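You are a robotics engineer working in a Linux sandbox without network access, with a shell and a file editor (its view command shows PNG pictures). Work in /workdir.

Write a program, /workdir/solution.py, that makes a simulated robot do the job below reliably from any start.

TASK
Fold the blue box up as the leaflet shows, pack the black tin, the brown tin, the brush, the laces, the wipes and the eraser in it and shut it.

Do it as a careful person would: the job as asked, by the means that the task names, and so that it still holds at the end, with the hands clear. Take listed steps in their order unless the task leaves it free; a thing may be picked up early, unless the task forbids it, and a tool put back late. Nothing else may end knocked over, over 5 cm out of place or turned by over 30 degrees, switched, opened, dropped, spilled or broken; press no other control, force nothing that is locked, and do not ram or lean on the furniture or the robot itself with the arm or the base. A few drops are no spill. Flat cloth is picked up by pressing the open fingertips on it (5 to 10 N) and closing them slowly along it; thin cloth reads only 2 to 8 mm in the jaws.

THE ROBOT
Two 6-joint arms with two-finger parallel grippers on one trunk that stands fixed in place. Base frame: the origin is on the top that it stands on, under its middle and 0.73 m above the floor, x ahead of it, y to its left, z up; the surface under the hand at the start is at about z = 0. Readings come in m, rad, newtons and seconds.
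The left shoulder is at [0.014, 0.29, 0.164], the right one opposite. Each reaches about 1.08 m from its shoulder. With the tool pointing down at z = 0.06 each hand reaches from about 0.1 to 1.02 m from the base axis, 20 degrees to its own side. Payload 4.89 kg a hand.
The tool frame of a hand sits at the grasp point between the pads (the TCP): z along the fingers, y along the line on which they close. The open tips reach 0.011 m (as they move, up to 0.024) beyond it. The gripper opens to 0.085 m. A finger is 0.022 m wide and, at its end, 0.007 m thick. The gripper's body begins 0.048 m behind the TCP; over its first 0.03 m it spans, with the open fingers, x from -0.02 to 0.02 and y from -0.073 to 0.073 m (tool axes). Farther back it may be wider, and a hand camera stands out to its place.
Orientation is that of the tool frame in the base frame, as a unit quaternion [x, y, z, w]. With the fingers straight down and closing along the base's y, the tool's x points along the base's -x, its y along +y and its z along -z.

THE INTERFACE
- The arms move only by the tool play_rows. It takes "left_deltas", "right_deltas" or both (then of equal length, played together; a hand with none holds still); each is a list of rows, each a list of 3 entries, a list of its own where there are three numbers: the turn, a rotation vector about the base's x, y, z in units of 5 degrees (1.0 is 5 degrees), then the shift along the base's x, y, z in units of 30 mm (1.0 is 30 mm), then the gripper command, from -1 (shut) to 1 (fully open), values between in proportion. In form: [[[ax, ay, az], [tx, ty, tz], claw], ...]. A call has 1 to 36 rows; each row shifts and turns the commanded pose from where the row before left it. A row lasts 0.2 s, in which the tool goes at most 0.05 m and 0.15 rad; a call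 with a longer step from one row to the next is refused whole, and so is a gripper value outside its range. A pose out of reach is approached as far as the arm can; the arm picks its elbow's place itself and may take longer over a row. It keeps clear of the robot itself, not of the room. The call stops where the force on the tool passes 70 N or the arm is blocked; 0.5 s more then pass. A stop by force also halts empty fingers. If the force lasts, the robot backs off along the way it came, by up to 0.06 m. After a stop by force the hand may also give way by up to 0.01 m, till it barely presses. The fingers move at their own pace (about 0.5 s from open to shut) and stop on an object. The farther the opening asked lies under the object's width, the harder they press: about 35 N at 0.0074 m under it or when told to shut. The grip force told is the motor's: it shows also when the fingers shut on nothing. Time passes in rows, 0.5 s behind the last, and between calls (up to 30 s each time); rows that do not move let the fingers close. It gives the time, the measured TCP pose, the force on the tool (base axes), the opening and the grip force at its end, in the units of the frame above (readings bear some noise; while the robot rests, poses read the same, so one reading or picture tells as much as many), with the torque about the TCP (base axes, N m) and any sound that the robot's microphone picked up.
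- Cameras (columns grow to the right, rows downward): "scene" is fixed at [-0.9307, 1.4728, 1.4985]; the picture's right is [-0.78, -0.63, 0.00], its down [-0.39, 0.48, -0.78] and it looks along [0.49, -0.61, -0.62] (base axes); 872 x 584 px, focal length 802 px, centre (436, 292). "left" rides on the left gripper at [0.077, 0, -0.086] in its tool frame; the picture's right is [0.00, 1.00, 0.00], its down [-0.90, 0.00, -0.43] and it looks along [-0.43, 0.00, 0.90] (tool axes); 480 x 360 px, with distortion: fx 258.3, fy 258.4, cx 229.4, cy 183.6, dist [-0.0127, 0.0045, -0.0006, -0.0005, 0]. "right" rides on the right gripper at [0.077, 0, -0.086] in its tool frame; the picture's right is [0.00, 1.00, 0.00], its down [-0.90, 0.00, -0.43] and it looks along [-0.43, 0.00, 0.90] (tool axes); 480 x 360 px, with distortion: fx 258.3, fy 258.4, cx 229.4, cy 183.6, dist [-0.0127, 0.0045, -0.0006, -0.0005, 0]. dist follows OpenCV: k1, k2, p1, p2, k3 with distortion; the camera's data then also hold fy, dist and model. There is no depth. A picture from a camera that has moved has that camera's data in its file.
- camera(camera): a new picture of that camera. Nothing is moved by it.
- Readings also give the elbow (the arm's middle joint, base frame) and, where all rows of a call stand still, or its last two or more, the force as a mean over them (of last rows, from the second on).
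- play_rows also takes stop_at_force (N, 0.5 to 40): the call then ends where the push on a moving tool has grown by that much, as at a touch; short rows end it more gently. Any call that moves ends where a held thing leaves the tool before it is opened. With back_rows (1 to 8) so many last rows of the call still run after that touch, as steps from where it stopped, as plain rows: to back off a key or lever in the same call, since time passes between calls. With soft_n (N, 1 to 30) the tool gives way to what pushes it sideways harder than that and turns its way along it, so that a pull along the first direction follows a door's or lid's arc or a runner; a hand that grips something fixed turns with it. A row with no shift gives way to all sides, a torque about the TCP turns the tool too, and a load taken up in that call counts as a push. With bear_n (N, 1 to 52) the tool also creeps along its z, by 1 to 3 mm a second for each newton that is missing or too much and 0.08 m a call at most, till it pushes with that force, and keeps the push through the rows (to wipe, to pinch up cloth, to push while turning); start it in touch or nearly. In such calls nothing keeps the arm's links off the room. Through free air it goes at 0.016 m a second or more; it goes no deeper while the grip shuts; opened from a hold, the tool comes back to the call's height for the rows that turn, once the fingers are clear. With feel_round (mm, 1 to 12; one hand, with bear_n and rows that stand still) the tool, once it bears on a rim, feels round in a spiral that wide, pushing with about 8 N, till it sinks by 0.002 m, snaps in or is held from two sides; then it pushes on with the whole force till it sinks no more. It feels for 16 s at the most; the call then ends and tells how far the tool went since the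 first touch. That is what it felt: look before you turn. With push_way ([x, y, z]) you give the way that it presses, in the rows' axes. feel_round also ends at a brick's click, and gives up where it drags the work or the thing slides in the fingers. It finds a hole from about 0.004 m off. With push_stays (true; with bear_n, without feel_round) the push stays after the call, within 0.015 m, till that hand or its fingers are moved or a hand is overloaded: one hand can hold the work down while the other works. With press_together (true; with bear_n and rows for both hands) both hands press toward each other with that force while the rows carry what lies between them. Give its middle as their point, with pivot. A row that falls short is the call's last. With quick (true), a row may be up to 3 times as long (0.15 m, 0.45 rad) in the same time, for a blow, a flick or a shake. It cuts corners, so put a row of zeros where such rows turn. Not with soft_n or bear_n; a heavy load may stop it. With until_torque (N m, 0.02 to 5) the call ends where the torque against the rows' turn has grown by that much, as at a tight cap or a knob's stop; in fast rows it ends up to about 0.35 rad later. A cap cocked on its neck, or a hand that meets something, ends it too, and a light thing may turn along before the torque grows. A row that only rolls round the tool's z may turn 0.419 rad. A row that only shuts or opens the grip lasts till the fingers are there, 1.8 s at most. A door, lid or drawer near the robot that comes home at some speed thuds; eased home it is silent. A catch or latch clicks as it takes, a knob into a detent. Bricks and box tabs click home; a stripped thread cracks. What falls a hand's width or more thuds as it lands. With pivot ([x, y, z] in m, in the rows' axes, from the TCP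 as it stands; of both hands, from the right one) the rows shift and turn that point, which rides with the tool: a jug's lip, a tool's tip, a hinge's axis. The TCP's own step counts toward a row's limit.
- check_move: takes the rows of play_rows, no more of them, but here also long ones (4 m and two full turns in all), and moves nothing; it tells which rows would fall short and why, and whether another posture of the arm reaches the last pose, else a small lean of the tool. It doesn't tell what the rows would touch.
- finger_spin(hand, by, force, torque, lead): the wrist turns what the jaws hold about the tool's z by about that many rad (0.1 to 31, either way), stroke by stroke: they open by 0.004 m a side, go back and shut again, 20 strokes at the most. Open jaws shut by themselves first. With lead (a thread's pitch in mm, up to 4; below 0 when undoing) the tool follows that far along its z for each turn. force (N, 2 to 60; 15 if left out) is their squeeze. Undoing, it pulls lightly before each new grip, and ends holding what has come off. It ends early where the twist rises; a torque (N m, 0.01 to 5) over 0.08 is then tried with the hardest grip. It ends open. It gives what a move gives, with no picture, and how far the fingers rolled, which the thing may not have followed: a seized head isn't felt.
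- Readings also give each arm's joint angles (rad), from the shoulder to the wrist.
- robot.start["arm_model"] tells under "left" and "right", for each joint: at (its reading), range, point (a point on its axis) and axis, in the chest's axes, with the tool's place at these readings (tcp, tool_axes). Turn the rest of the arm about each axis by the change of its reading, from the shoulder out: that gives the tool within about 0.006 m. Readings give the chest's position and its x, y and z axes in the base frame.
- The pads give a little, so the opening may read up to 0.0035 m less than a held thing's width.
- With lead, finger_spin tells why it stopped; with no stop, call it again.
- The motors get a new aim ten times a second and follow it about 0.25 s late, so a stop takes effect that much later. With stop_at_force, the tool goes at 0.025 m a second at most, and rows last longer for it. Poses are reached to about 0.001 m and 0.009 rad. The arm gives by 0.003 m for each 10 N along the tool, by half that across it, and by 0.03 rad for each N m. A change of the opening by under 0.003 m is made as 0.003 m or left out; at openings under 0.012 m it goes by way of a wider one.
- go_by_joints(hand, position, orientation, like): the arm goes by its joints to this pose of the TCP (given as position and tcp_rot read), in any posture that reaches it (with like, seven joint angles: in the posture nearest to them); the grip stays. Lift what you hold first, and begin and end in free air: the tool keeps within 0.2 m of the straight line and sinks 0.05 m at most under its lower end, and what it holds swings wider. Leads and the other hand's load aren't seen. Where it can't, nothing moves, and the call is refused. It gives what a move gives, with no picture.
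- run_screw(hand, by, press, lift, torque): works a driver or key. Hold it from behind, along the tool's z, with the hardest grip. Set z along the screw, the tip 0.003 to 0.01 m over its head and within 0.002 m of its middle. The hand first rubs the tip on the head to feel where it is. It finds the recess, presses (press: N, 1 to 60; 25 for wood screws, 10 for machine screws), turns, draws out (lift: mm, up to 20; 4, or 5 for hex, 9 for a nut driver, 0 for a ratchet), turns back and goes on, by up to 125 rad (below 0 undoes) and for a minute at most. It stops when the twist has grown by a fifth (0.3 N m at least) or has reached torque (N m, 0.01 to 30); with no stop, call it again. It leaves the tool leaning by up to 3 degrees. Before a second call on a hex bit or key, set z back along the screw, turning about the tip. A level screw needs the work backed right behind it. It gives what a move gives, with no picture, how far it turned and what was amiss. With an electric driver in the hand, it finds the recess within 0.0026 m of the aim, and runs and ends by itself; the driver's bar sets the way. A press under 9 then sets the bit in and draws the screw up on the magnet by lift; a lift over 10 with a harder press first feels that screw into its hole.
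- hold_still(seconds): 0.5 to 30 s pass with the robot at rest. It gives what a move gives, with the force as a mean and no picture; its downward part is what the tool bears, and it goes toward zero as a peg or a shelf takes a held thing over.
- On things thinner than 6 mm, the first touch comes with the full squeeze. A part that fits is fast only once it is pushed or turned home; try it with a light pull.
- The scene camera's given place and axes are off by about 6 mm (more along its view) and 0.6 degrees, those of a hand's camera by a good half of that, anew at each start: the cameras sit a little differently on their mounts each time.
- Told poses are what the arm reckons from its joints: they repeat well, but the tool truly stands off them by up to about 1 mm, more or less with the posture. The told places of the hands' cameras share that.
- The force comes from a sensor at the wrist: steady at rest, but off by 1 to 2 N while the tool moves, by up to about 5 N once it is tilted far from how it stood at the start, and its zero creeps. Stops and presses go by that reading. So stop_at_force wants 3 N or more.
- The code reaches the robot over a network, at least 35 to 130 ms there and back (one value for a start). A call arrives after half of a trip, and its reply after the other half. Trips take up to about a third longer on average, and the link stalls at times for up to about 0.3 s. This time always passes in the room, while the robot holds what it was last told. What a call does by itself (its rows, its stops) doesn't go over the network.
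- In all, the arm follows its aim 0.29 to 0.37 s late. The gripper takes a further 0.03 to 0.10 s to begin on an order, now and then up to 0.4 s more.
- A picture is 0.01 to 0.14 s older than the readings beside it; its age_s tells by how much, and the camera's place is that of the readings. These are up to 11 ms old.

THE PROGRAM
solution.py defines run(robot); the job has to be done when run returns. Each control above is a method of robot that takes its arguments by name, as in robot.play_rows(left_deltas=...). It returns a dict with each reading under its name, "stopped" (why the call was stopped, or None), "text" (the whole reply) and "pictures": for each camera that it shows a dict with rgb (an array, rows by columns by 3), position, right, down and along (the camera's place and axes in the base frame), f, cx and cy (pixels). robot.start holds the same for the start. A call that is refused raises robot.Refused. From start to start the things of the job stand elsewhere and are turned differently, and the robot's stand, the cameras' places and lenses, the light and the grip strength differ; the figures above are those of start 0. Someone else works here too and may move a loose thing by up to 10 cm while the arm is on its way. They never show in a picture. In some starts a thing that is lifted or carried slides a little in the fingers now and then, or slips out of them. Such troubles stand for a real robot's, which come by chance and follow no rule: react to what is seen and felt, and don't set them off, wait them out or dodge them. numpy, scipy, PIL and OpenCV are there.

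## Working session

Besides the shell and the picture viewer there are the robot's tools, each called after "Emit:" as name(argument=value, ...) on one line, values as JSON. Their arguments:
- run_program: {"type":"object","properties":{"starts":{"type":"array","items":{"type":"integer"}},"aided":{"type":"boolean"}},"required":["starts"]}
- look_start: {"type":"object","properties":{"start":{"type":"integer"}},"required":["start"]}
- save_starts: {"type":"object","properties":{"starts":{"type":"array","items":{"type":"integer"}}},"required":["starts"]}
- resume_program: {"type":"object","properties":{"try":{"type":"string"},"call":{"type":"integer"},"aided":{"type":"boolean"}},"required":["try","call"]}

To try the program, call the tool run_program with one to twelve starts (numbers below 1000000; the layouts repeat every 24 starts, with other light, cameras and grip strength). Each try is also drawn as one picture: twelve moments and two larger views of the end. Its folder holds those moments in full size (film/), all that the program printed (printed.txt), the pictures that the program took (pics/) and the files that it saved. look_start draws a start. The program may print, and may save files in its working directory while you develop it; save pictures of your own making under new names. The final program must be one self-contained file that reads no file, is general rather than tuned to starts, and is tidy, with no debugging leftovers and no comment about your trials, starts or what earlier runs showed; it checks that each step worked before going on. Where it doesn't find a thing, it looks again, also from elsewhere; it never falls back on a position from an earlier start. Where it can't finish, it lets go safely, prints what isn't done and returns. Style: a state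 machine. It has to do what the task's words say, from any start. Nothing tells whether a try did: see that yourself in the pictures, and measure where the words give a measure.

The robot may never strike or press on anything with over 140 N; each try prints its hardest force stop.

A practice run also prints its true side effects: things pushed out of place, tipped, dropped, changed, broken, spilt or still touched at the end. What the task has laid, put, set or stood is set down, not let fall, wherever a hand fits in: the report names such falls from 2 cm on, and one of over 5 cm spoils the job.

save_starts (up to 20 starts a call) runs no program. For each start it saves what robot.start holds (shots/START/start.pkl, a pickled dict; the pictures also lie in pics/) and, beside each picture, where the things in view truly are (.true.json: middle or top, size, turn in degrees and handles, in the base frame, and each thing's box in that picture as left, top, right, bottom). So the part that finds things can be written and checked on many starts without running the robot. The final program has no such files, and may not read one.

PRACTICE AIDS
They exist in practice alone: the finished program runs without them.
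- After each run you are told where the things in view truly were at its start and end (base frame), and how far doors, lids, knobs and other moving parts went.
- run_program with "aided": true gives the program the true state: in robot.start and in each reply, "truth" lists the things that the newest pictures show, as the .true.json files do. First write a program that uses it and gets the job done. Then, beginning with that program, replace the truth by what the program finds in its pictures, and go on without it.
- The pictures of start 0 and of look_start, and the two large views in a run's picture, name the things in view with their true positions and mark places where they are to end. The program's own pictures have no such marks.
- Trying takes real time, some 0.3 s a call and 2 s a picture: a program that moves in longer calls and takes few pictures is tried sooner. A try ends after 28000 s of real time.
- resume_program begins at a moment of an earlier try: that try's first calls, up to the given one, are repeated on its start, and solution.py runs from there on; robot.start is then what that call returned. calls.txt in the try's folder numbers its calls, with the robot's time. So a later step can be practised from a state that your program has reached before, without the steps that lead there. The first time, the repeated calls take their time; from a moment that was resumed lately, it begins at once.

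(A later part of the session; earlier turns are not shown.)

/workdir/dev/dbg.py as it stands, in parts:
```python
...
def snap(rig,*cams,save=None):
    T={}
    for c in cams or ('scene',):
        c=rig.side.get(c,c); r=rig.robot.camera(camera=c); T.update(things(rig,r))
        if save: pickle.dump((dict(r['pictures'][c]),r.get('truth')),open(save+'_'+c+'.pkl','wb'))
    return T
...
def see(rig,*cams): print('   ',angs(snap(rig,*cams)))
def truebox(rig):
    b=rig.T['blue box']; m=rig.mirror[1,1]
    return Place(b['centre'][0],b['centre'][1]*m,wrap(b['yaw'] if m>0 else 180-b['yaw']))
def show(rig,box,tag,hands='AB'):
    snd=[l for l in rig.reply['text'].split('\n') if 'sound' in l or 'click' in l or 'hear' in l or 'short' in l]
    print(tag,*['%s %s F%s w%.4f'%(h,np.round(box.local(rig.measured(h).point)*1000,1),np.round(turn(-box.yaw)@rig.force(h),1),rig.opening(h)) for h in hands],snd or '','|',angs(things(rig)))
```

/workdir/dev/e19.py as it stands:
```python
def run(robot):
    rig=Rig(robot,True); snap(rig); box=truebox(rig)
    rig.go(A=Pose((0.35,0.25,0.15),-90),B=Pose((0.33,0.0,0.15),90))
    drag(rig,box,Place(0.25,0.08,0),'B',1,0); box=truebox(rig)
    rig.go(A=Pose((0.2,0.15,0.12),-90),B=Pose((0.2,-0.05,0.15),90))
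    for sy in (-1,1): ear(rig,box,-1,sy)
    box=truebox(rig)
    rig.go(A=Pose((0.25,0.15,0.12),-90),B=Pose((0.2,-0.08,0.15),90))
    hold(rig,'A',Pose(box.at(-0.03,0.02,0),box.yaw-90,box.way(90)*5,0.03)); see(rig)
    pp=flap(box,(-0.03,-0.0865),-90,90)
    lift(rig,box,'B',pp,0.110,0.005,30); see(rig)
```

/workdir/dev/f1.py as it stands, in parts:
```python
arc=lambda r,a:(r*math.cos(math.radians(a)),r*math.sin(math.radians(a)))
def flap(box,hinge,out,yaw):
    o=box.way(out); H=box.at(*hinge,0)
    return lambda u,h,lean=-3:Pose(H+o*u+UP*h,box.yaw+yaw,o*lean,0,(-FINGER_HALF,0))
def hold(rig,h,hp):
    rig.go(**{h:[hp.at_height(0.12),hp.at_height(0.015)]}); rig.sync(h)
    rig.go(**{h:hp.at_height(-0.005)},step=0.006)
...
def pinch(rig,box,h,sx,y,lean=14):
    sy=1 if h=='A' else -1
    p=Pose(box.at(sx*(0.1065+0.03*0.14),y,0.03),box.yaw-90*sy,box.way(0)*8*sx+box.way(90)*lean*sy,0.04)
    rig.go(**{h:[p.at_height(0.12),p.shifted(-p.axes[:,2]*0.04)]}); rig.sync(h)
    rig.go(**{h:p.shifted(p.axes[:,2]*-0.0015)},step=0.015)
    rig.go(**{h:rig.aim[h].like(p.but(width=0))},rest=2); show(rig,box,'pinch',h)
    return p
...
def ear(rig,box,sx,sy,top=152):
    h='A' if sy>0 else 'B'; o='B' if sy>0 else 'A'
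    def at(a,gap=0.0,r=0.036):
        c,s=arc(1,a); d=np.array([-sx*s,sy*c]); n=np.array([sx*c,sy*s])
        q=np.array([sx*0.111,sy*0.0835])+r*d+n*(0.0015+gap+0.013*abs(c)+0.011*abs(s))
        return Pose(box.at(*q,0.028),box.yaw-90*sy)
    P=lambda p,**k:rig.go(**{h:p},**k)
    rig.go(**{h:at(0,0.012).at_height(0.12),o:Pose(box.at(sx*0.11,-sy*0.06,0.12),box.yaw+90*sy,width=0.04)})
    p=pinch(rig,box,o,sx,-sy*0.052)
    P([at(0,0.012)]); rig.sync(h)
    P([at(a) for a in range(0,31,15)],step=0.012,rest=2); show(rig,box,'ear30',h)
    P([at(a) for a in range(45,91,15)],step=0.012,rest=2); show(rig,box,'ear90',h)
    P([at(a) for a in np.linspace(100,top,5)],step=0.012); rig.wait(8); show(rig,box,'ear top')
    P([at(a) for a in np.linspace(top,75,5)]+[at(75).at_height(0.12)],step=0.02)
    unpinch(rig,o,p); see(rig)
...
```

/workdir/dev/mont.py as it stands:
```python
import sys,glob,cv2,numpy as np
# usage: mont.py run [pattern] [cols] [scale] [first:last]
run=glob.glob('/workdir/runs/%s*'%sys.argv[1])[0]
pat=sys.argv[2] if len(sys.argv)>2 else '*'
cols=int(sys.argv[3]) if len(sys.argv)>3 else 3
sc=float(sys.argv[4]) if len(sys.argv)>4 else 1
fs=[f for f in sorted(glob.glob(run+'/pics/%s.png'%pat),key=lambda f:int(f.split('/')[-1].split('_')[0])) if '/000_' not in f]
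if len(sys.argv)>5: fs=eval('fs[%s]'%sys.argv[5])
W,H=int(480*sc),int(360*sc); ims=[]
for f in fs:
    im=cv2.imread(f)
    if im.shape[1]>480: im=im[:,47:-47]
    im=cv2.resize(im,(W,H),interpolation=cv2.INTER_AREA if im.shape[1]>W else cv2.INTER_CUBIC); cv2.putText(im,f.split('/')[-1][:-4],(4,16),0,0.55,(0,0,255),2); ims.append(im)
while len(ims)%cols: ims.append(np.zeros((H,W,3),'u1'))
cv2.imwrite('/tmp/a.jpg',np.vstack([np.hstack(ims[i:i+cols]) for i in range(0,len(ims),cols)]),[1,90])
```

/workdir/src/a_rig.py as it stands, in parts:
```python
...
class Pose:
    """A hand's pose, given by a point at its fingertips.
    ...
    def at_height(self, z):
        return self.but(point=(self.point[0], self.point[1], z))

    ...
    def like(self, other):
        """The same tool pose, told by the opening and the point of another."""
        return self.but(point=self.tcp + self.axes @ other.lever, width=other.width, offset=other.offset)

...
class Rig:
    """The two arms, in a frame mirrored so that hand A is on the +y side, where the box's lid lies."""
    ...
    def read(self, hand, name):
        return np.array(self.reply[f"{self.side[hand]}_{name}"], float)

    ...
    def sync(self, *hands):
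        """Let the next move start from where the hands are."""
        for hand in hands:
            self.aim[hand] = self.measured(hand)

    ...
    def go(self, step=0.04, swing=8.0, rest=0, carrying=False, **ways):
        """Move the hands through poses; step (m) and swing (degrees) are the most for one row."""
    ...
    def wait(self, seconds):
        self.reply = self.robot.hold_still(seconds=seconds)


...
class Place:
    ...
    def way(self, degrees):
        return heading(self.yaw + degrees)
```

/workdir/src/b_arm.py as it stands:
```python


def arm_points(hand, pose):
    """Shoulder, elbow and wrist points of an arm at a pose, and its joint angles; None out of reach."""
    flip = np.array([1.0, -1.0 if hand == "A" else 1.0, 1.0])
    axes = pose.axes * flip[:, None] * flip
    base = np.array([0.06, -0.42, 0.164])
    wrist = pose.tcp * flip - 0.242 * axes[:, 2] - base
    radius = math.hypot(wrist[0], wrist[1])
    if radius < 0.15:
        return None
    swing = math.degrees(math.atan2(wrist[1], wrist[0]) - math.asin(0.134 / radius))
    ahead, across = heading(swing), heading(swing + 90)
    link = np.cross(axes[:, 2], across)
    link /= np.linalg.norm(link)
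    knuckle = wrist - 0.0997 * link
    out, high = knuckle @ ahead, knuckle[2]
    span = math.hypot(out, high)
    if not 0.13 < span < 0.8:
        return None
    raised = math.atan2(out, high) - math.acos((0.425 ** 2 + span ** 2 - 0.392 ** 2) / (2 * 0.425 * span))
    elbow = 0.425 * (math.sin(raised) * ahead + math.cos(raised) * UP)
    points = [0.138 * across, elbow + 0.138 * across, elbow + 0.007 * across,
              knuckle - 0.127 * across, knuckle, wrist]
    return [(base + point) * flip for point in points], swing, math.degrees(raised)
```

Emit:
resume_program(try="021_start1", call=59, aided=true)

```text
start 1: the program crashed; ended at 172 s after 22 calls; force stops 0; side effects: none; picture: runs/022_start1/film.png
truly, at the start (base frame, m): blue box middle [0.233, -0.122, 0.002], turned -172.0 degrees; black tin middle [0.279, 0.171, 0.011], turned -30.0 degrees; blue box inside top [0.233, -0.124, 0.003], turned -172.0 degrees; brown tin middle [0.19, 0.247, 0.011], turned 170.0 degrees; brush middle [0.269, 0.328, 0.012], turned 156.0 degrees; laces middle [0.019, 0.128, 0.009], turned 82.0 degrees; wipes middle [0.153, 0.163, 0.01], turned -164.0 degrees; eraser middle [0.381, 0.14, 0.009], turned -50.0 degrees; blue box left front ear middle [0.349, 0.007, 0.002], turned to -0.0 degrees (shut 90.0, open 0.0); blue box left side middle [0.365, -0.104, 0.002], turned to 0.0 degrees (shut 90.0, open 0.0); blue box left back ear middle [0.38, -0.216, 0.002], turned to 0.0 degrees (shut 90.0, open 0.0); blue box front wall middle [0.218, -0.01, 0.002], turned to -0.0 degrees (shut 90.0, open 0.0); blue box wall top middle [0.214, 0.02, 0.002], turned to -0.0 degrees (shut 90.0, open 0.0); blue box inner wall middle [0.21, 0.049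, 0.002], turned to -0.0 degrees (shut 90.0, open 0.0); blue box back wall middle [0.248, -0.234, 0.002], turned to -0.0 degrees (shut 90.0, open 0.0)
truly, at the end (base frame, m): blue box middle [0.3, -0.114, 0.002], turned 174.0 degrees; black tin middle [0.279, 0.171, 0.011], turned -30.0 degrees; blue box inside top [0.299, -0.116, 0.003], turned 174.0 degrees; brown tin middle [0.19, 0.247, 0.011], turned 170.0 degrees; brush middle [0.269, 0.328, 0.012], turned 156.0 degrees; laces middle [0.019, 0.128, 0.009], turned 82.0 degrees; wipes middle [0.153, 0.163, 0.01], turned -164.0 degrees; eraser middle [0.381, 0.14, 0.009], turned -50.0 degrees; blue box right front ear middle [0.201, 0.01, 0.028], turned to 1.4 degrees (shut 90.0, open 0.0); blue box right back ear middle [0.176, -0.214, 0.027], turned to 0.0 degrees (shut 90.0, open 0.0); blue box right side middle [0.188, -0.102, 0.028], turned to 77.6 degrees (shut 90.0, open 0.0); blue box front wall middle [0.312, -0.001, 0.002], turned to 0.0 degrees (shut 90.0, open 0.0); blue box wall top middle [0.315, 0.028, 0.002], turned to -0.0 degrees (shut 90.0, open 0.0); blue box inner wall middle [0.318, 0.058, 0.002], turned to -0.0 degrees (shut 90.0, open 0.0); blue box right lid wing middle [0.153, -0.324, 0.002], turned to 0.0 degrees (shut 90.0, open 0.0); blue box back wall middle [0.287, -0.227, 0.002], turned to -0.0 degrees (shut 90.0, open 0.0)
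truly, parts that move: blue box left front ear turns from 90 (shut) to 0 (open) degrees: -0 at the start, -0 to 149.7 on the way, 88.6 at the end; blue box left side turns from 90 (shut) to 0 (open) degrees: 0 at the start, 0 to 81.9 on the way, 79.1 at the end; blue box left back ear turns from 90 (shut) to 0 (open) degrees: 0 at the start, 0 to 149.2 on the way, 87.9 at the end; blue box front wall turns from 90 (shut) to 0 (open) degrees: -0 at the start, -0 to -0 on the way, 0 at the end; blue box wall top turns from 90 (shut) to 0 (open) degrees: -0 at the start, -0 to -0 on the way, -0 at the end; blue box inner wall turns from 90 (shut) to 0 (open) degrees: -0 at the start, -0 to -0 on the way, -0 at the end; blue box back wall turns from 90 (shut) to 0 (open) degrees: -0 at the start, -0 to 0.2 on the way, -0 at the end; blue box right side turns from 90 (shut) to 0 (open) degrees: 77.6 at the start, 77 to 78.9 on the way, 77.6 at the end
pinch B [110.    0.1  30.5] F[-0.2  1.2  2.2] w0.0030  | box [0.234, -0.121, 0.002] -173.0 0 LBE:88 LFE:88.6 LS:81.6
dragged Place(x=0.25, y=np.float64(0.079), yaw=0.0) Place(x=0.25, y=0.08, yaw=0)
pinch A [-115.9   61.    68.5] F[ 0.  -0.2  0.7] w0.0000  | box [0.25, -0.079, 0.002] -180.0 0 RS:77
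ear30 B [-108.9 -123.6   28.1] F[-0.4  0.9  0.6] w0.0000  | box [0.266, -0.081, 0.002] 177.0 0 RFE:2.1 RS:77.7
ear90 B [-75.  -96.1  28.2] F[-0.6  0.3  1.1] w0.0000  | box [0.292, -0.093, 0.002] 172.0 0 RFE:1.5 RS:78.9
ear top A [-115.9   61.    68.5] F[-0.1  0.   0.7] w0.0000 B [-77.7 -60.1  27.8] F[-0.1  1.   1.3] w0.0000  | box [0.298, -0.114, 0.002] 174.0 0 RFE:1.4 RS:77.7
Traceback (most recent call last):
  File "solution.py", line 282, in run
    for sy in (-1,1): ear(rig,box,-1,sy)
                      ~~~^^^^^^^^^^^^^^^
  File "solution.py", line 271, in ear
    unpinch(rig,o,p); see(rig)
    ~~~~~~~^^^^^^^^^
  File "solution.py", line 256, in unpinch
    rig.go(**{h:[q,q.at_height(0.12)]})
    ~~~~~~^^^^^^^^^^^^^^^^^^^^^^^^^^^^^
  File "solution.py", line 170, in go
    raise Trouble(stopped)
<run_path>.Trouble: stopped in row 3 (right hand): the arm was blocked (upper arm on something outside); the commanded pose is now the measured one
```

```bash
cd /workdir && python3 - <<'EOF'
s=open('dev/f1.py').read()
s=s.replace("p=pinch(rig,box,o,sx,-sy*0.052)","p=pinch(rig,box,o,sx,-sy*0.055,0 if o=='A' else 12)")
s=s.replace("return Pose(box.at(*q,0.028),box.yaw-90*sy)","return Pose(box.at(*q,0.028),box.yaw-90*sy,box.way(90)*(-12*max(0,a-60)/90 if h=='B' else 0))")
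open('dev/f1.py','w').write(s)
EOF
cat src/a_rig.py dev/dbg.py dev/f1.py dev/e19.py > solution.py
```

```text
(no output)
```

Emit:
resume_program(try="021_start1", call=59, aided=true)

```text
start 1: the program ran to its end; ended at 214 s after 47 calls; force stops 0; side effects: kit box is still touched; picture: runs/023_start1/film.png
truly, at the start (base frame, m): blue box middle [0.233, -0.122, 0.002], turned -172.0 degrees; black tin middle [0.279, 0.171, 0.011], turned -30.0 degrees; blue box inside top [0.233, -0.124, 0.003], turned -172.0 degrees; brown tin middle [0.19, 0.247, 0.011], turned 170.0 degrees; brush middle [0.269, 0.328, 0.012], turned 156.0 degrees; laces middle [0.019, 0.128, 0.009], turned 82.0 degrees; wipes middle [0.153, 0.163, 0.01], turned -164.0 degrees; eraser middle [0.381, 0.14, 0.009], turned -50.0 degrees; blue box left front ear middle [0.349, 0.007, 0.002], turned to -0.0 degrees (shut 90.0, open 0.0); blue box left side middle [0.365, -0.104, 0.002], turned to 0.0 degrees (shut 90.0, open 0.0); blue box left back ear middle [0.38, -0.216, 0.002], turned to 0.0 degrees (shut 90.0, open 0.0); blue box front wall middle [0.218, -0.01, 0.002], turned to -0.0 degrees (shut 90.0, open 0.0); blue box wall top middle [0.214, 0.02, 0.002], turned to -0.0 degrees (shut 90.0, open 0.0); blue box inner wall middle [0.21, 0.049, 0.002], turned to -0.0 degrees (shut 90.0, open 0.0); blue box back wall middle [0.248, -0.234, 0.002], turned to -0.0 degrees (shut 90.0, open 0.0)
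truly, at the end (base frame, m): blue box middle [0.252, -0.078, 0.002], turned -179.0 degrees; black tin middle [0.279, 0.171, 0.011], turned -30.0 degrees; blue box inside top [0.252, -0.08, 0.003], turned -179.0 degrees; brown tin middle [0.19, 0.247, 0.011], turned 170.0 degrees; brush middle [0.269, 0.328, 0.012], turned 156.0 degrees; laces middle [0.019, 0.128, 0.009], turned 82.0 degrees; wipes middle [0.153, 0.163, 0.01], turned -164.0 degrees; eraser middle [0.381, 0.14, 0.009], turned -50.0 degrees; blue box inner wall middle [0.249, 0.094, 0.003], turned to -1.5 degrees (shut 90.0, open 0.0); blue box wall top middle [0.249, 0.065, 0.002], turned to 3.5 degrees (shut 90.0, open 0.0); blue box right back ear middle [0.17, -0.164, 0.033], turned to 88.6 degrees (shut 90.0, open 0.0); blue box right side middle [0.14, -0.08, 0.028], turned to 78.0 degrees (shut 90.0, open 0.0); blue box back wall middle [0.254, -0.192, 0.002], turned to 0.1 degrees (shut 90.0, open 0.0); blue box front wall middle [0.25, 0.035, 0.002], turned to 0.1 degrees (shut 90.0, open 0.0); blue box right front ear middle [0.167, 0.006, 0.034], turned to 84.5 degrees (shut 90.0, open 0.0); blue box left back ear middle [0.337, -0.161, 0.033], turned to 87.7 degrees (shut 90.0, open 0.0)
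truly, parts that move: blue box left front ear turns from 90 (shut) to 0 (open) degrees: -0 at the start, -0 to 88.6 on the way, 88.4 at the end; blue box left side turns from 90 (shut) to 0 (open) degrees: 0 at the start, 0 to 81.8 on the way, 78.8 at the end; blue box left back ear turns from 90 (shut) to 0 (open) degrees: 0 at the start, 0 to 88 on the way, 87.7 at the end; blue box front wall turns from 90 (shut) to 0 (open) degrees: -0 at the start, -0 to 13.7 on the way, 0.1 at the end; blue box wall top turns from 90 (shut) to 0 (open) degrees: -0 at the start, -0 to 18.6 on the way, 3.5 at the end; blue box inner wall turns from 90 (shut) to 0 (open) degrees: -0 at the start, -1.5 to 14.5 on the way, -1.5 at the end; blue box back wall turns from 90 (shut) to 0 (open) degrees: -0 at the start, -0.1 to 0.1 on the way, 0.1 at the end; blue box left lid wing turns from 90 (shut) to 0 (open) degrees: 0 at the start, 0 to 0 on the way, 0 at the end
pinch B [110.9  -0.5  29.9] F[0.  0.8 2.3] w0.0030  | box [0.235, -0.121, 0.002] -173.0 0 LBE:88 LFE:88.6 LS:81.8
dragged Place(x=0.251, y=np.float64(0.08), yaw=0.0) Place(x=0.25, y=0.08, yaw=0)
pinch A [-110.8   54.4   30.5] F[ 0.   0.  -0.4] w0.0030  | box [0.251, -0.08, 0.002] -180.0 0 LBE:87.9 RS:81.7
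ear30 B [-108.9 -123.6   27.7] F[-1.4  0.6  0.8] w0.0000  | box [0.252, -0.082, 0.002] 179.0 0 RFE:27.7 RS:81.8
ear90 B [-74.1 -95.8  27.6] F[-0.4 -0.2  0.8] w0.0000  | box [0.251, -0.081, 0.002] 180.0 0 LFE:88.5 RFE:88.7 RS:81.8
ear top A [-110.9   54.5   30.5] F[-0.4  0.1 -0.6] w0.0030 B [-78.  -60.2  28.3] F[0.5 0.9 1.6] w0.0000  | box [0.25, -0.08, 0.002] -180.0 0 LFE:88.5 RFE:142.9 RS:81.7
    box [0.25, -0.08, 0.002] -180.0 0 LFE:88.5 RFE:84.5 RS:77.9
pinch B [-111.1  -54.8   30.7] F[-1.6  0.3  3.2] w0.0030  | box [0.252, -0.078, 0.002] -179.0 0 LFE:88.4 RFE:84.5 RS:82.1
ear30 A [-109.1  123.9   27.7] F[-1.8  0.6  0.4] w0.0000  | box [0.253, -0.076, 0.002] -178.0 0 RBE:19.9 RFE:84.5 RS:82.2
ear90 A [-74.6  96.5  27.3] F[-0.7  2.1 -0.3] w0.0000  | box [0.253, -0.076, 0.002] -178.0 0 RBE:86.5 RFE:84.5 RS:82.1
ear top A [-78.3  60.   27.2] F[ 0.   1.1 -0.5] w0.0000 B [-111.3  -55.    30.5] F[-1.8 -0.1  5.3] w0.0030  | box [0.252, -0.078, 0.002] -179.0 0 LBE:87.7 RBE:149.8 RFE:84.5 RS:82.2
    box [0.252, -0.078, 0.002] -179.0 0 RBE:88.6 RFE:84.5 RS:78.1
    box [0.252, -0.078, 0.002] -179.0 0 LBE:87.7 LFE:88.4 LS:78.8 RBE:88.6 RFE:84.5 RS:78
down A [-29.2  20.1   3.2] F[-2.4  5.9 25.3] w0.0314 B [ -29.4 -202.4   -0.3] F[-0.1  0.6  2.5] w0.0000  | box [0.252, -0.077, 0.002] -179.0 0 LBE:87.7 RBE:88.6 RFE:84.5 RS:78
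press A [-29.2  20.6   3.2] F[-2.1  7.5 25.5] w0.0314 B [ -29.6 -197.3   -0.3] F[ -0.1 -23.   11.7] w0.0000  | box [0.252, -0.078, 0.002] -179.0 0 LBE:87.7 RBE:88.6 RFE:84.5 RS:78
lift A [-29.4  21.    2.9] F[-1.8  9.1 25.6] w0.0314 B [ -29.6 -179.2   53. ] F[ 0.5 -7.6  2.7] w0.0000  | box [0.252, -0.079, 0.001] -179.0 0 FW:13.7 IW:14.5 LBE:87.7 RBE:88.6 RFE:84.5 RS:78 WT:18.1
rest B [ -29.2 -202.1    5.2] F[-0.4  0.8  0.5] w0.0000  | box [0.252, -0.078, 0.002] -179.0 0 IW:-1.5 LBE:87.7 RBE:88.6 RFE:84.5 RS:78 WT:3.5
    box [0.252, -0.078, 0.002] -179.0 0 IW:-1.5 LBE:87.7 RBE:88.6 RFE:84.5 RS:78 WT:3.5
```

```bash
cd /workdir
cat > dev/e20.py <<'EOF'
def run(robot):
    rig=Rig(robot,True); snap(rig); box=truebox(rig)
    rig.go(A=Pose((0.25,0.12,0.12),-90),B=Pose((0.2,-0.08,0.15),90))
    hold(rig,'A',Pose(box.at(-0.02,0.045,0),box.yaw-90,box.way(90)*10,0.03)); see(rig)
    pp=flap(box,(-0.02,-0.0865),-90,90); L=0.110; over=0.004
    P=lambda p,**k:rig.go(B=p,**k)
    P([pp(L+0.008,0.12),pp(L+0.006,0.008)]); rig.sync('B')
    P(pp(L+0.006,-0.001),step=0.005,rest=2); show(rig,box,'down')
    P([pp(L-0.002,-0.001),pp(L-over,-0.0015)],step=0.004); show(rig,box,'press','B')
    r=L-over
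    P([pp(arc(r,a)[0],arc(r,a)[1]-0.0015) for a in range(5,31,5)],step=0.01); show(rig,box,'30','B')
    P([pp(arc(r,a)[0],arc(r,a)[1]-0.0015) for a in range(35,56,5)],step=0.01); show(rig,box,'55','B')
    P([pp(arc(L,a)[0],arc(L,a)[1]-d) for a,d in((65,0.009),(75,0.014),(85,0.016))],step=0.01); show(rig,box,'85','B')
    for a in (100,120,140,160,175):
        u,h=arc(0.040,a); n=arc(0.0015,a)
        P(pp(u+n[1]-0.007*min(1,(a-90)/60),0.0545+h-n[0],8),step=0.01,rest=2); show(rig,box,a,'B')
    see(rig,'scene','B')
EOF
cat src/a_rig.py dev/dbg.py dev/f1.py dev/e20.py > solution.py; grep -n camera runs/023_start1/calls.txt | tail -4
```

```text
82:82 170.4 s camera
95:95 197.3 s camera
99:99 202.0 s camera
106:106 213.6 s camera
```

Emit:
resume_program(try="023_start1", call=95, aided=true)

```text
start 1: the program ran to its end; ended at 220 s after 18 calls; force stops 0; side effects: kit box is still touched; picture: runs/024_start1/film.png
truly, at the start (base frame, m): blue box middle [0.233, -0.122, 0.002], turned -172.0 degrees; black tin middle [0.279, 0.171, 0.011], turned -30.0 degrees; blue box inside top [0.233, -0.124, 0.003], turned -172.0 degrees; brown tin middle [0.19, 0.247, 0.011], turned 170.0 degrees; brush middle [0.269, 0.328, 0.012], turned 156.0 degrees; laces middle [0.019, 0.128, 0.009], turned 82.0 degrees; wipes middle [0.153, 0.163, 0.01], turned -164.0 degrees; eraser middle [0.381, 0.14, 0.009], turned -50.0 degrees; blue box left front ear middle [0.349, 0.007, 0.002], turned to -0.0 degrees (shut 90.0, open 0.0); blue box left side middle [0.365, -0.104, 0.002], turned to 0.0 degrees (shut 90.0, open 0.0); blue box left back ear middle [0.38, -0.216, 0.002], turned to 0.0 degrees (shut 90.0, open 0.0); blue box front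 wall middle [0.218, -0.01, 0.002], turned to -0.0 degrees (shut 90.0, open 0.0); blue box wall top middle [0.214, 0.02, 0.002], turned to -0.0 degrees (shut 90.0, open 0.0); blue box inner wall middle [0.21, 0.049, 0.002], turned to -0.0 degrees (shut 90.0, open 0.0); blue box back wall middle [0.248, -0.234, 0.002], turned to -0.0 degrees (shut 90.0, open 0.0)
truly, at the end (base frame, m): blue box middle [0.252, -0.078, 0.001], turned -179.0 degrees; black tin middle [0.279, 0.171, 0.011], turned -30.0 degrees; blue box inside top [0.252, -0.08, 0.003], turned -179.0 degrees; brown tin middle [0.19, 0.247, 0.011], turned 170.0 degrees; brush middle [0.269, 0.328, 0.012], turned 156.0 degrees; laces middle [0.019, 0.128, 0.009], turned 82.0 degrees; wipes middle [0.153, 0.163, 0.01], turned -164.0 degrees; eraser middle [0.381, 0.14, 0.009], turned -50.0 degrees; blue box back wall middle [0.254, -0.191, 0.002], turned to 0.2 degrees (shut 90.0, open 0.0); blue box right back ear middle [0.17, -0.163, 0.033], turned to 88.6 degrees (shut 90.0, open 0.0); blue box right front ear middle [0.167, 0.006, 0.034], turned to 84.4 degrees (shut 90.0, open 0.0); blue box front wall middle [0.25, 0.035, 0.002], turned to -0.0 degrees (shut 90.0, open 0.0); blue box right side middle [0.14, -0.08, 0.028], turned to 78.0 degrees (shut 90.0, open 0.0); blue box left back ear middle [0.337, -0.161, 0.033], turned to 87.7 degrees (shut 90.0, open 0.0); blue box left front ear middle [0.333, 0.008, 0.033], turned to 88.3 degrees (shut 90.0, open 0.0); blue box wall top middle [0.249, 0.065, 0.002], turned to 2.4 degrees (shut 90.0, open 0.0)
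truly, parts that move: blue box left front ear turns from 90 (shut) to 0 (open) degrees: -0 at the start, -0 to 88.6 on the way, 88.3 at the end; blue box left side turns from 90 (shut) to 0 (open) degrees: 0 at the start, 0 to 81.8 on the way, 78.8 at the end; blue box left back ear turns from 90 (shut) to 0 (open) degrees: 0 at the start, 0 to 88 on the way, 87.7 at the end; blue box front wall turns from 90 (shut) to 0 (open) degrees: -0 at the start, -0 to 13.2 on the way, -0 at the end; blue box wall top turns from 90 (shut) to 0 (open) degrees: -0 at the start, -0 to 16.8 on the way, 2.4 at the end; blue box inner wall turns from 90 (shut) to 0 (open) degrees: -0 at the start, -1.6 to 14.5 on the way, -1.6 at the end; blue box back wall turns from 90 (shut) to 0 (open) degrees: -0 at the start, -0.1 to 0.2 on the way, 0.2 at the end; blue box left lid wing turns from 90 (shut) to 0 (open) degrees: 0 at the start, 0 to 0 on the way, 0 at the end
    box [0.252, -0.078, 0.001] -179.0 0 LBE:87.7 LFE:88.4 LS:78.8 RBE:88.6 RFE:84.5 RS:78
down A [-19.4  45.1   3.7] F[-3.9  3.1 30.2] w0.0326 B [ -19.5 -201.8   -0. ] F[-0.4  1.2  2. ] w0.0000  | box [0.252, -0.077, 0.001] -179.0 0 LBE:87.7 LS:78.8 RBE:88.6 RS:78
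press B [ -20.9 -197.7   -0.2] F[  0.1 -19.5   7.5] w0.0000  | box [0.252, -0.078, 0.001] -179.0 0 LBE:87.7 RBE:88.6 RFE:84.5 RS:78
30 B [ -20.9 -181.    51.3] F[-1.6 -7.   3. ] w0.0000  | box [0.252, -0.078, 0.001] -179.0 0 FW:13.2 IW:14.5 LBE:87.7 RBE:88.6 RFE:84.5 RS:78 WT:16.8
55 B [ -20.3 -147.4   85.1] F[0.2 0.4 0.2] w0.0000  | box [0.252, -0.078, 0.001] -179.0 0 IW:-1.6 LBE:87.7 RBE:88.6 RFE:84.4 RS:78 WT:2.4
85 B [-20.3 -95.7  93.7] F[-0.1  1.1 -0.1] w0.0000  | box [0.252, -0.078, 0.001] -179.0 0 LBE:87.7 LFE:88.3 RBE:88.6 RFE:84.4 RS:78 WT:2.4
100 B [-20.5 -79.8  94.1] F[-0.3  0.8  0.8] w0.0000  | box [0.252, -0.078, 0.001] -179.0 0 LBE:87.7 LFE:88.3 RBE:88.6 RFE:84.4 RS:78 WT:2.4
120 B [-20.3 -63.7  89.9] F[-0.1  0.5  0.1] w0.0000  | box [0.252, -0.078, 0.001] -179.0 0 LBE:87.7 LFE:88.3 RBE:88.6 RFE:84.4 RS:78 WT:2.4
140 B [-20.2 -50.8  81. ] F[-0.2  1.1  0.8] w0.0000  | box [0.252, -0.078, 0.001] -179.0 0 LBE:87.7 LFE:88.3 RBE:88.6 RFE:84.4 RS:78 WT:2.4
160 B [-20.2 -41.9  69.5] F[-0.3  1.   0.9] w0.0000  | box [0.252, -0.078, 0.001] -179.0 0 LBE:87.7 LFE:88.3 RBE:88.6 RFE:84.4 RS:78 WT:2.4
175 B [-20.3 -38.9  59.8] F[-0.1 -0.3  1.2] w0.0000  | box [0.252, -0.078, 0.001] -179.0 0 LBE:87.7 LFE:88.3 RBE:88.6 RFE:84.4 RS:78 WT:2.4
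    box [0.252, -0.078, 0.001] -179.0 0 LBE:87.7 LFE:88.3 RBE:88.6 RFE:84.4 RS:78 WT:2.4
```

```bash
cd /workdir && cat > dev/e21.py <<'EOF'
def run(robot):
    rig=Rig(robot,True); snap(rig); box=truebox(rig)
    rig.go(A=Pose((0.25,0.12,0.12),-90),B=Pose((0.2,-0.08,0.15),90))
    hold(rig,'A',Pose(box.at(-0.02,0.045,0),box.yaw-90,box.way(90)*10,0.03)); see(rig)
    pp=flap(box,(-0.02,-0.1395),-90,90); L=0.057; over=0.004
    P=lambda p,**k:rig.go(B=p,**k)
    P([pp(L+0.008,0.12),pp(L+0.006,0.008)]); rig.sync('B')
    P(pp(L+0.006,-0.001),step=0.005,rest=2); show(rig,box,'down')
    P([pp(L-0.002,-0.001),pp(L-over,-0.0015)],step=0.004); show(rig,box,'press','B')
    r=L-over
    for a in range(10,51,10):
        P([pp(arc(r,b)[0],arc(r,b)[1]-0.0015) for b in (a-5,a)],step=0.01); show(rig,box,a,'B')
    rig.wait(3)
    P([pp(L+0.006,0.04),pp(L+0.006,0.003)],step=0.01); show(rig,box,'rest','B')
    for lo,hi in((20,51),(60,71),(80,91)):
        P([pp(arc(L,a)[0]+0.0015,max(0.003,arc(L,a)[1]-0.014),0) for a in range(lo,hi,10)],step=0.01); show(rig,box,hi,'B')
    P(pp(-0.01,0.04,0),step=0.01); rig.wait(5); show(rig,box,'over','B')
    P([pp(0.06,0.04,0),pp(0.06,0.12,0)],step=0.02); see(rig,'scene','B')
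EOF
cat src/a_rig.py dev/dbg.py dev/f1.py dev/e21.py > solution.py
```

```text
(no output)
```

Emit:
resume_program(try="023_start1", call=95, aided=true)

```text
start 1: the program ran to its end; ended at 231 s after 23 calls; force stops 0; side effects: kit box is still touched; picture: runs/025_start1/film.png
truly, at the start (base frame, m): blue box middle [0.233, -0.122, 0.002], turned -172.0 degrees; black tin middle [0.279, 0.171, 0.011], turned -30.0 degrees; blue box inside top [0.233, -0.124, 0.003], turned -172.0 degrees; brown tin middle [0.19, 0.247, 0.011], turned 170.0 degrees; brush middle [0.269, 0.328, 0.012], turned 156.0 degrees; laces middle [0.019, 0.128, 0.009], turned 82.0 degrees; wipes middle [0.153, 0.163, 0.01], turned -164.0 degrees; eraser middle [0.381, 0.14, 0.009], turned -50.0 degrees; blue box left front ear middle [0.349, 0.007, 0.002], turned to -0.0 degrees (shut 90.0, open 0.0); blue box left side middle [0.365, -0.104, 0.002], turned to 0.0 degrees (shut 90.0, open 0.0); blue box left back ear middle [0.38, -0.216, 0.002], turned to 0.0 degrees (shut 90.0, open 0.0); blue box front wall middle [0.218, -0.01, 0.002], turned to -0.0 degrees (shut 90.0, open 0.0); blue box wall top middle [0.214, 0.02, 0.002], turned to -0.0 degrees (shut 90.0, open 0.0); blue box inner wall middle [0.21, 0.049, 0.002], turned to -0.0 degrees (shut 90.0, open 0.0); blue box back wall middle [0.248, -0.234, 0.002], turned to -0.0 degrees (shut 90.0, open 0.0)
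truly, at the end (base frame, m): blue box middle [0.252, -0.079, 0.001], turned -179.0 degrees; black tin middle [0.279, 0.171, 0.011], turned -30.0 degrees; blue box inside top [0.253, -0.081, 0.003], turned -179.0 degrees; brown tin middle [0.19, 0.247, 0.011], turned 170.0 degrees; brush middle [0.269, 0.328, 0.012], turned 156.0 degrees; laces middle [0.019, 0.128, 0.009], turned 82.0 degrees; wipes middle [0.153, 0.163, 0.01], turned -164.0 degrees; eraser middle [0.381, 0.14, 0.009], turned -50.0 degrees; blue box back wall middle [0.255, -0.192, 0.002], turned to 0.2 degrees (shut 90.0, open 0.0); blue box right back ear middle [0.171, -0.164, 0.033], turned to 88.6 degrees (shut 90.0, open 0.0); blue box right side middle [0.14, -0.081, 0.028], turned to 78.0 degrees (shut 90.0, open 0.0); blue box left back ear middle [0.337, -0.162, 0.033], turned to 87.7 degrees (shut 90.0, open 0.0); blue box inner wall middle [0.249, 0.08, 0.026], turned to 54.4 degrees (shut 90.0, open 0.0); blue box left side middle [0.364, -0.077, 0.028], turned to 78.7 degrees (shut 90.0, open 0.0); blue box right front ear middle [0.167, 0.006, 0.034], turned to 84.4 degrees (shut 90.0, open 0.0); blue box wall top middle [0.25, 0.064, 0.003], turned to 5.2 degrees (shut 90.0, open 0.0)
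truly, parts that move: blue box left front ear turns from 90 (shut) to 0 (open) degrees: -0 at the start, -0 to 88.4 on the way, 88.4 at the end; blue box left side turns from 90 (shut) to 0 (open) degrees: 0 at the start, 0 to 78.8 on the way, 78.7 at the end; blue box left back ear turns from 90 (shut) to 0 (open) degrees: 0 at the start, 0 to 87.7 on the way, 87.7 at the end; blue box front wall turns from 90 (shut) to 0 (open) degrees: -0 at the start, -0.1 to 9.1 on the way, 9.1 at the end; blue box wall top turns from 90 (shut) to 0 (open) degrees: -0 at the start, -0 to 16.2 on the way, 5.2 at the end; blue box inner wall turns from 90 (shut) to 0 (open) degrees: -0 at the start, -0 to 96.3 on the way, 54.4 at the end; blue box back wall turns from 90 (shut) to 0 (open) degrees: -0 at the start, -0 to 0.2 on the way, 0.2 at the end; blue box right back ear turns from 90 (shut) to 0 (open) degrees: 88.6 at the start, 88.6 to 88.6 on the way, 88.6 at the end
    box [0.252, -0.078, 0.001] -179.0 0 LBE:87.7 LFE:88.4 LS:78.8 RBE:88.6 RFE:84.5 RS:78
down A [-19.   44.6   3.7] F[-4.3  3.2 30.1] w0.0326 B [ -19.5 -201.9   -0.2] F[-2.1  0.1  5.6] w0.0000  | box [0.252, -0.077, 0.001] -179.0 0 LBE:87.7 LS:78.8 RBE:88.6 RS:78
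press B [ -19.7 -197.2   -0.1] F[ -1.8 -22.3  11.7] w0.0000  | box [0.252, -0.078, 0.001] -179.0 0 LBE:87.7 RBE:88.6 RFE:84.5 RS:78
10 B [ -19.7 -196.5    6.1] F[  1.  -18.3   0.6] w0.0000  | box [0.252, -0.079, 0.001] -179.0 0 IW:2.7 LBE:87.7 RBE:88.6 RFE:84.5 RS:78 WT:2.8
20 B [ -19.8 -194.1   15.2] F[  1.5 -18.9   3.3] w0.0000  | box [0.252, -0.079, 0.001] -179.0 0 IW:8.3 LBE:87.7 RBE:88.6 RFE:84.5 RS:78 WT:8.3
30 B [ -19.8 -190.4   24.7] F[  1.1 -20.6   6.1] w0.0000  | box [0.252, -0.079, 0.001] -179.0 0 IW:14 LBE:87.7 RBE:88.6 RFE:84.5 RS:78 WT:13.4
40 B [ -19.9 -184.2   33.9] F[ -0.7 -20.1  10.4] w0.0000  | box [0.252, -0.079, 0.001] -179.0 0 IW:24.7 LBE:87.7 RBE:88.6 RFE:84.5 RS:78 WT:15.1
50 B [ -19.3 -174.5   39.3] F[ 0.3 -7.1  4.1] w0.0000  | box [0.252, -0.079, 0.001] -179.0 0 IW:41.3 LBE:87.7 RBE:88.6 RFE:84.5 RS:78 WT:15.1
rest B [ -20.3 -201.8    2.6] F[-0.2  0.9 -0.1] w0.0000  | box [0.252, -0.079, 0.001] -179.0 0 IW:20 LBE:87.7 LS:78.7 RBE:88.6 RS:78 WT:3.2
51 B [ -20.3 -177.5   29.6] F[-0.6 -5.3  2.3] w0.0000  | box [0.252, -0.079, 0.001] -179.0 0 FW:1.4 IW:38.3 LBE:87.7 RBE:88.6 RFE:84.4 RS:78 WT:12.2
71 B [ -20.2 -160.7   39.1] F[-1.2 -3.7  2.3] w0.0000  | box [0.252, -0.079, 0.001] -179.0 0 FW:5.9 IW:51.2 LBE:87.7 RBE:88.6 RFE:84.4 RS:78 WT:15.6
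91 B [ -20.3 -141.5   42.5] F[-1.2 -4.9  2.1] w0.0000  | box [0.252, -0.079, 0.001] -179.0 0 FW:9 IW:72 LBE:87.7 RBE:88.6 RFE:84.4 RS:78 WT:16.2
over B [ -20.1 -129.4   39.1] F[-0.7 -3.7  0.6] w0.0000  | box [0.252, -0.079, 0.001] -179.0 0 FW:9.1 IW:96.3 LBE:87.7 RBE:88.6 RFE:84.4 RS:78 WT:15.6
    box [0.252, -0.079, 0.001] -179.0 0 IW:54.4 LBE:87.7 LS:78.7 RBE:88.6 RFE:84.4 RS:78 WT:5.2
```

```bash
cd /workdir
cat > dev/e22.py <<'EOF'
def run(robot):
    rig=Rig(robot,True); snap(rig); box=truebox(rig)
    P=lambda p,**k:rig.go(B=p,**k)
    rig.go(A=rig.aim['A'].at_height(0.02)); 
    hold(rig,'A',Pose(box.at(-0.02,0.045,0),box.yaw-90,box.way(90)*10,0.03))
    g=lambda y,z,w,lean=0:Pose(box.at(-0.02,y,z),box.yaw,box.way(90)*lean,w)
    P([g(-0.147,0.12,0.075),g(-0.147,0.07,0.075)]); rig.sync('B')
    P(g(-0.146,0.029,0.075),step=0.015); P(rig.aim['B'].like(g(0,0,0)),rest=2); show(rig,box,'pinch','B')
    z0=rig.aim['B'].point[2]-0.0595*math.sin(math.radians(3))
    for lo in (10,40,70):
        P([g(-0.0865-arc(0.0595,a)[0],z0+arc(0.0595,a)[1],0) for a in (lo,lo+10,lo+20)],step=0.01); show(rig,box,lo+20)
    rig.wait(8); show(rig,box,'dwell'); see(rig)
    P(rig.aim['B'].like(g(0,0,0.075)),rest=2); P(rig.aim['B'].at_height(0.15)); see(rig,'scene','B')
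EOF
cat src/a_rig.py dev/dbg.py dev/f1.py dev/e22.py > solution.py; tail -1 runs/025_start1/calls.txt
```

```text
118 230.7 s camera
```

Emit:
resume_program(try="025_start1", call=117, aided=true)

```text
start 1: the program ran to its end; ended at 260 s after 16 calls; force stops 0; side effects: kit box is still touched; picture: runs/026_start1/film.png
truly, at the start (base frame, m): blue box middle [0.233, -0.122, 0.002], turned -172.0 degrees; black tin middle [0.279, 0.171, 0.011], turned -30.0 degrees; blue box inside top [0.233, -0.124, 0.003], turned -172.0 degrees; brown tin middle [0.19, 0.247, 0.011], turned 170.0 degrees; brush middle [0.269, 0.328, 0.012], turned 156.0 degrees; laces middle [0.019, 0.128, 0.009], turned 82.0 degrees; wipes middle [0.153, 0.163, 0.01], turned -164.0 degrees; eraser middle [0.381, 0.14, 0.009], turned -50.0 degrees; blue box left front ear middle [0.349, 0.007, 0.002], turned to -0.0 degrees (shut 90.0, open 0.0); blue box left side middle [0.365, -0.104, 0.002], turned to 0.0 degrees (shut 90.0, open 0.0); blue box left back ear middle [0.38, -0.216, 0.002], turned to 0.0 degrees (shut 90.0, open 0.0); blue box front wall middle [0.218, -0.01, 0.002], turned to -0.0 degrees (shut 90.0, open 0.0); blue box wall top middle [0.214, 0.02, 0.002], turned to -0.0 degrees (shut 90.0, open 0.0); blue box inner wall middle [0.21, 0.049, 0.002], turned to -0.0 degrees (shut 90.0, open 0.0); blue box back wall middle [0.248, -0.234, 0.002], turned to -0.0 degrees (shut 90.0, open 0.0)
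truly, at the end (base frame, m): blue box middle [0.253, -0.079, 0.001], turned -179.0 degrees; black tin middle [0.279, 0.171, 0.011], turned -30.0 degrees; blue box inside top [0.253, -0.081, 0.003], turned -179.0 degrees; brown tin middle [0.19, 0.247, 0.011], turned 170.0 degrees; brush middle [0.269, 0.328, 0.012], turned 156.0 degrees; laces middle [0.019, 0.128, 0.009], turned 82.0 degrees; wipes middle [0.153, 0.163, 0.01], turned -164.0 degrees; eraser middle [0.381, 0.14, 0.009], turned -50.0 degrees; blue box right back ear middle [0.171, -0.165, 0.034], turned to 88.6 degrees (shut 90.0, open 0.0); blue box back wall middle [0.255, -0.192, 0.002], turned to 0.2 degrees (shut 90.0, open 0.0); blue box right side middle [0.141, -0.081, 0.028], turned to 77.4 degrees (shut 90.0, open 0.0); blue box inner wall middle [0.251, 0.051, 0.073], turned to 21.3 degrees (shut 90.0, open 0.0); blue box left back ear middle [0.338, -0.162, 0.033], turned to 87.7 degrees (shut 90.0, open 0.0); blue box wall top middle [0.251, 0.043, 0.045], turned to 5.0 degrees (shut 90.0, open 0.0); blue box left side middle [0.365, -0.077, 0.028], turned to 78.7 degrees (shut 90.0, open 0.0); blue box front wall middle [0.251, 0.024, 0.022], turned to 50.2 degrees (shut 90.0, open 0.0)
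truly, parts that move: blue box left front ear turns from 90 (shut) to 0 (open) degrees: -0 at the start, -0 to 88.4 on the way, 88.4 at the end; blue box left side turns from 90 (shut) to 0 (open) degrees: 0 at the start, 0 to 78.8 on the way, 78.7 at the end; blue box left back ear turns from 90 (shut) to 0 (open) degrees: 0 at the start, 0 to 87.7 on the way, 87.7 at the end; blue box front wall turns from 90 (shut) to 0 (open) degrees: -0 at the start, -0.1 to 89.3 on the way, 50.2 at the end; blue box wall top turns from 90 (shut) to 0 (open) degrees: -0 at the start, -0 to 16.2 on the way, 5 at the end; blue box inner wall turns from 90 (shut) to 0 (open) degrees: -0 at the start, -0.7 to 96.3 on the way, 21.3 at the end; blue box back wall turns from 90 (shut) to 0 (open) degrees: -0 at the start, -0 to 0.2 on the way, 0.2 at the end; blue box right back ear turns from 90 (shut) to 0 (open) degrees: 88.6 at the start, 88.6 to 88.6 on the way, 88.6 at the end
pinch B [ -19.8 -146.3   19.8] F[ 0.4 -2.8  1.3] w0.0030  | box [0.253, -0.079, 0.001] -179.0 0 FW:1.1 IW:79 LBE:87.7 RBE:88.6 RFE:84.4 RS:78 WT:9.8
30 A [-19.7  44.1   3.9] F[-4.6  0.4 29.8] w0.0326 B [ -19.9 -139.4   44.9] F[ 1.3 -4.  -1.1] w0.0030  | box [0.253, -0.079, 0.001] -179.0 0 FW:26.5 IW:56.1 LBE:87.7 RBE:88.6 RFE:84.4 RS:78 WT:7.7
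60 A [-19.7  44.2   3.9] F[-4.9  0.5 29.6] w0.0326 B [ -20.  -117.5   68.2] F[-0.5 -6.5  3.9] w0.0030  | box [0.253, -0.079, 0.001] -179.0 0 FW:58.1 IW:29.7 LBE:87.7 RBE:88.6 RFE:84.4 RS:78 WT:3.1
90 A [-19.7  44.3   3.9] F[-4.4  0.5 29.7] w0.0326 B [-19.7 -87.2  77.1] F[-0.4 -2.9  5.3] w0.0030  | box [0.253, -0.079, 0.001] -179.0 0 FW:88.9 LBE:87.7 RBE:88.6 RFE:89.3 RS:77.5 WT:1.5
dwell A [-19.5  44.4   3.9] F[-4.5  0.9 29.7] w0.0318 B [-19.5 -86.8  77.1] F[-0.1 -1.6  4. ] w0.0030  | box [0.253, -0.079, 0.001] -179.0 0 FW:89.3 IW:-0.7 LBE:87.7 RBE:88.6 RFE:89.4 RS:77.5 WT:1.5
    box [0.253, -0.079, 0.001] -179.0 0 FW:89.3 IW:-0.7 LBE:87.7 RBE:88.6 RFE:89.4 RS:77.5 WT:1.5
    box [0.253, -0.079, 0.001] -179.0 0 FW:50.2 IW:21.3 LBE:87.7 LS:78.7 RBE:88.6 RS:77.4 WT:5
```

```bash
cd /workdir
cat > dev/e23.py <<'EOF'
def run(robot):
    rig=Rig(robot,True); snap(rig); box=truebox(rig)
    P=lambda p,**k:rig.go(B=p,**k)
    rig.go(A=rig.aim['A'].at_height(0.02)); 
    hold(rig,'A',Pose(box.at(-0.02,0.045,0),box.yaw-90,box.way(90)*12,0.03))
    pp=flap(box,(-0.02,-0.0865),-90,90)
    P([pp(0.065,0.15,8),pp(0.065,0.075,8)]); rig.sync('B')
    P(pp(0.003,0.075,8),step=0.01,rest=2); show(rig,box,'up','B')
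    for a in (105,120,140,160,180):
        u,h=arc(0.022,a); n=arc(0.0015,a)
        P(pp(u+n[1]-0.002,0.0545+h-n[0],8),step=0.005,rest=2); show(rig,box,a,'B')
    rig.wait(5); see(rig,'scene','B'); show(rig,box,'dw')
EOF
cat src/a_rig.py dev/dbg.py dev/f1.py dev/e23.py > solution.py; tail -2 runs/026_start1/calls.txt
```

```text
132 259.6 s camera
133 259.7 s camera
```

Emit:
resume_program(try="026_start1", call=132, aided=true)

```text
start 1: the program ran to its end; ended at 283 s after 14 calls; force stops 0; side effects: kit box is still touched; kit box inner is still touched; picture: runs/027_start1/film.png
truly, at the start (base frame, m): blue box middle [0.233, -0.122, 0.002], turned -172.0 degrees; black tin middle [0.279, 0.171, 0.011], turned -30.0 degrees; blue box inside top [0.233, -0.124, 0.003], turned -172.0 degrees; brown tin middle [0.19, 0.247, 0.011], turned 170.0 degrees; brush middle [0.269, 0.328, 0.012], turned 156.0 degrees; laces middle [0.019, 0.128, 0.009], turned 82.0 degrees; wipes middle [0.153, 0.163, 0.01], turned -164.0 degrees; eraser middle [0.381, 0.14, 0.009], turned -50.0 degrees; blue box left front ear middle [0.349, 0.007, 0.002], turned to -0.0 degrees (shut 90.0, open 0.0); blue box left side middle [0.365, -0.104, 0.002], turned to 0.0 degrees (shut 90.0, open 0.0); blue box left back ear middle [0.38, -0.216, 0.002], turned to 0.0 degrees (shut 90.0, open 0.0); blue box front wall middle [0.218, -0.01, 0.002], turned to -0.0 degrees (shut 90.0, open 0.0); blue box wall top middle [0.214, 0.02, 0.002], turned to -0.0 degrees (shut 90.0, open 0.0); blue box inner wall middle [0.21, 0.049, 0.002], turned to -0.0 degrees (shut 90.0, open 0.0); blue box back wall middle [0.248, -0.234, 0.002], turned to -0.0 degrees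 (shut 90.0, open 0.0)
truly, at the end (base frame, m): blue box middle [0.253, -0.079, 0.001], turned -179.0 degrees; black tin middle [0.279, 0.171, 0.011], turned -30.0 degrees; blue box inside top [0.254, -0.081, 0.003], turned -179.0 degrees; brown tin middle [0.19, 0.247, 0.011], turned 170.0 degrees; brush middle [0.269, 0.328, 0.012], turned 156.0 degrees; laces middle [0.019, 0.128, 0.009], turned 82.0 degrees; wipes middle [0.153, 0.163, 0.01], turned -164.0 degrees; eraser middle [0.381, 0.14, 0.009], turned -50.0 degrees; blue box wall top middle [0.252, 0.0, 0.058], turned to 14.6 degrees (shut 90.0, open 0.0); blue box inner wall middle [0.252, -0.027, 0.064], turned to 62.0 degrees (shut 90.0, open 0.0); blue box front wall middle [0.252, 0.005, 0.028], turned to 96.3 degrees (shut 90.0, open 0.0); blue box back wall middle [0.256, -0.192, 0.002], turned to 0.2 degrees (shut 90.0, open 0.0); blue box right back ear middle [0.17, -0.165, 0.035], turned to 88.6 degrees (shut 90.0, open 0.0); blue box right front ear middle [0.163, -0.013, 0.034], turned to 120.7 degrees (shut 90.0, open 0.0); blue box right side middle [0.14, -0.081, 0.027], turned to 74.9 degrees (shut 90.0, open 0.0); blue box left back ear middle [0.341, -0.162, 0.035], turned to 87.7 degrees (shut 90.0, open 0.0)
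truly, parts that move: blue box left front ear turns from 90 (shut) to 0 (open) degrees: -0 at the start, -0 to -0 on the way, -0 at the end; blue box left side turns from 90 (shut) to 0 (open) degrees: 0 at the start, 0 to 78.7 on the way, 78.7 at the end; blue box left back ear turns from 90 (shut) to 0 (open) degrees: 0 at the start, 0 to 87.7 on the way, 87.7 at the end; blue box front wall turns from 90 (shut) to 0 (open) degrees: -0 at the start, -0 to 96.3 on the way, 96.3 at the end; blue box wall top turns from 90 (shut) to 0 (open) degrees: -0 at the start, -0 to 14.6 on the way, 14.6 at the end; blue box inner wall turns from 90 (shut) to 0 (open) degrees: -0 at the start, -0.7 to 79 on the way, 62 at the end; blue box back wall turns from 90 (shut) to 0 (open) degrees: -0 at the start, -0 to 0.2 on the way, 0.2 at the end; blue box right back ear turns from 90 (shut) to 0 (open) degrees: 88.6 at the start, 88.6 to 88.6 on the way, 88.6 at the end
up B [-20.  -88.8  74.8] F[ 0.  -0.2  2.1] w0.0000  | box [0.253, -0.079, 0.001] -179.0 0 FW:81.8 IW:29.1 LBE:87.7 RBE:88.6 RFE:87.3 RS:77 WT:5.9
105 B [-20.1 -80.3  76.1] F[ 0.  -0.9  0.5] w0.0000  | box [0.253, -0.079, 0.001] -179.0 0 FW:87.6 IW:29.1 LBE:87.7 RBE:88.6 RFE:89 RS:77 WT:5.9
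120 B [-20.1 -74.4  74.6] F[-0.2 -0.1  2.7] w0.0000  | box [0.253, -0.079, 0.001] -179.0 0 FW:90.7 IW:34.2 LBE:87.7 RBE:88.6 RFE:91.4 RS:77 WT:7
140 B [-20.  -68.8  70.5] F[ 1.  -1.6  3.7] w0.0000  | box [0.253, -0.079, 0.001] -179.0 0 FW:92.2 IW:47.4 LBE:87.7 RBE:88.6 RFE:98.6 RS:76.9 WT:10.1
160 B [-20.1 -64.3  64.8] F[-0.5 -0.8  6.3] w0.0000  | box [0.253, -0.079, 0.001] -179.0 0 FW:93.8 IW:62.4 LBE:87.7 RBE:88.6 RFE:106.1 RS:76.9 WT:13.3
180 B [-19.9 -61.5  63.6] F[-2.6 -0.5 21.2] w0.0000  | box [0.253, -0.079, 0.001] -179.0 0 FW:95.9 IW:62.6 LBE:87.7 RBE:88.6 RFE:120.9 RS:76.1 WT:14.6
    box [0.253, -0.079, 0.001] -179.0 0 FW:96.3 IW:62 LBE:87.7 RBE:88.6 RFE:120.7 RS:74.9 WT:14.6
dw A [-19.3  45.6   4.2] F[-2.9  5.  30.5] w0.0318 B [-19.8 -61.2  63.5] F[-2.5  0.4 20.8] w0.0000  | box [0.253, -0.079, 0.001] -179.0 0 FW:96.3 IW:62 LBE:87.7 RBE:88.6 RFE:120.8 RS:74.9 WT:14.6
```

```bash
cd /workdir && python3 dev/mont.py 027 '*' 2 1.6 '-2:'
```

```text
(no output)
```

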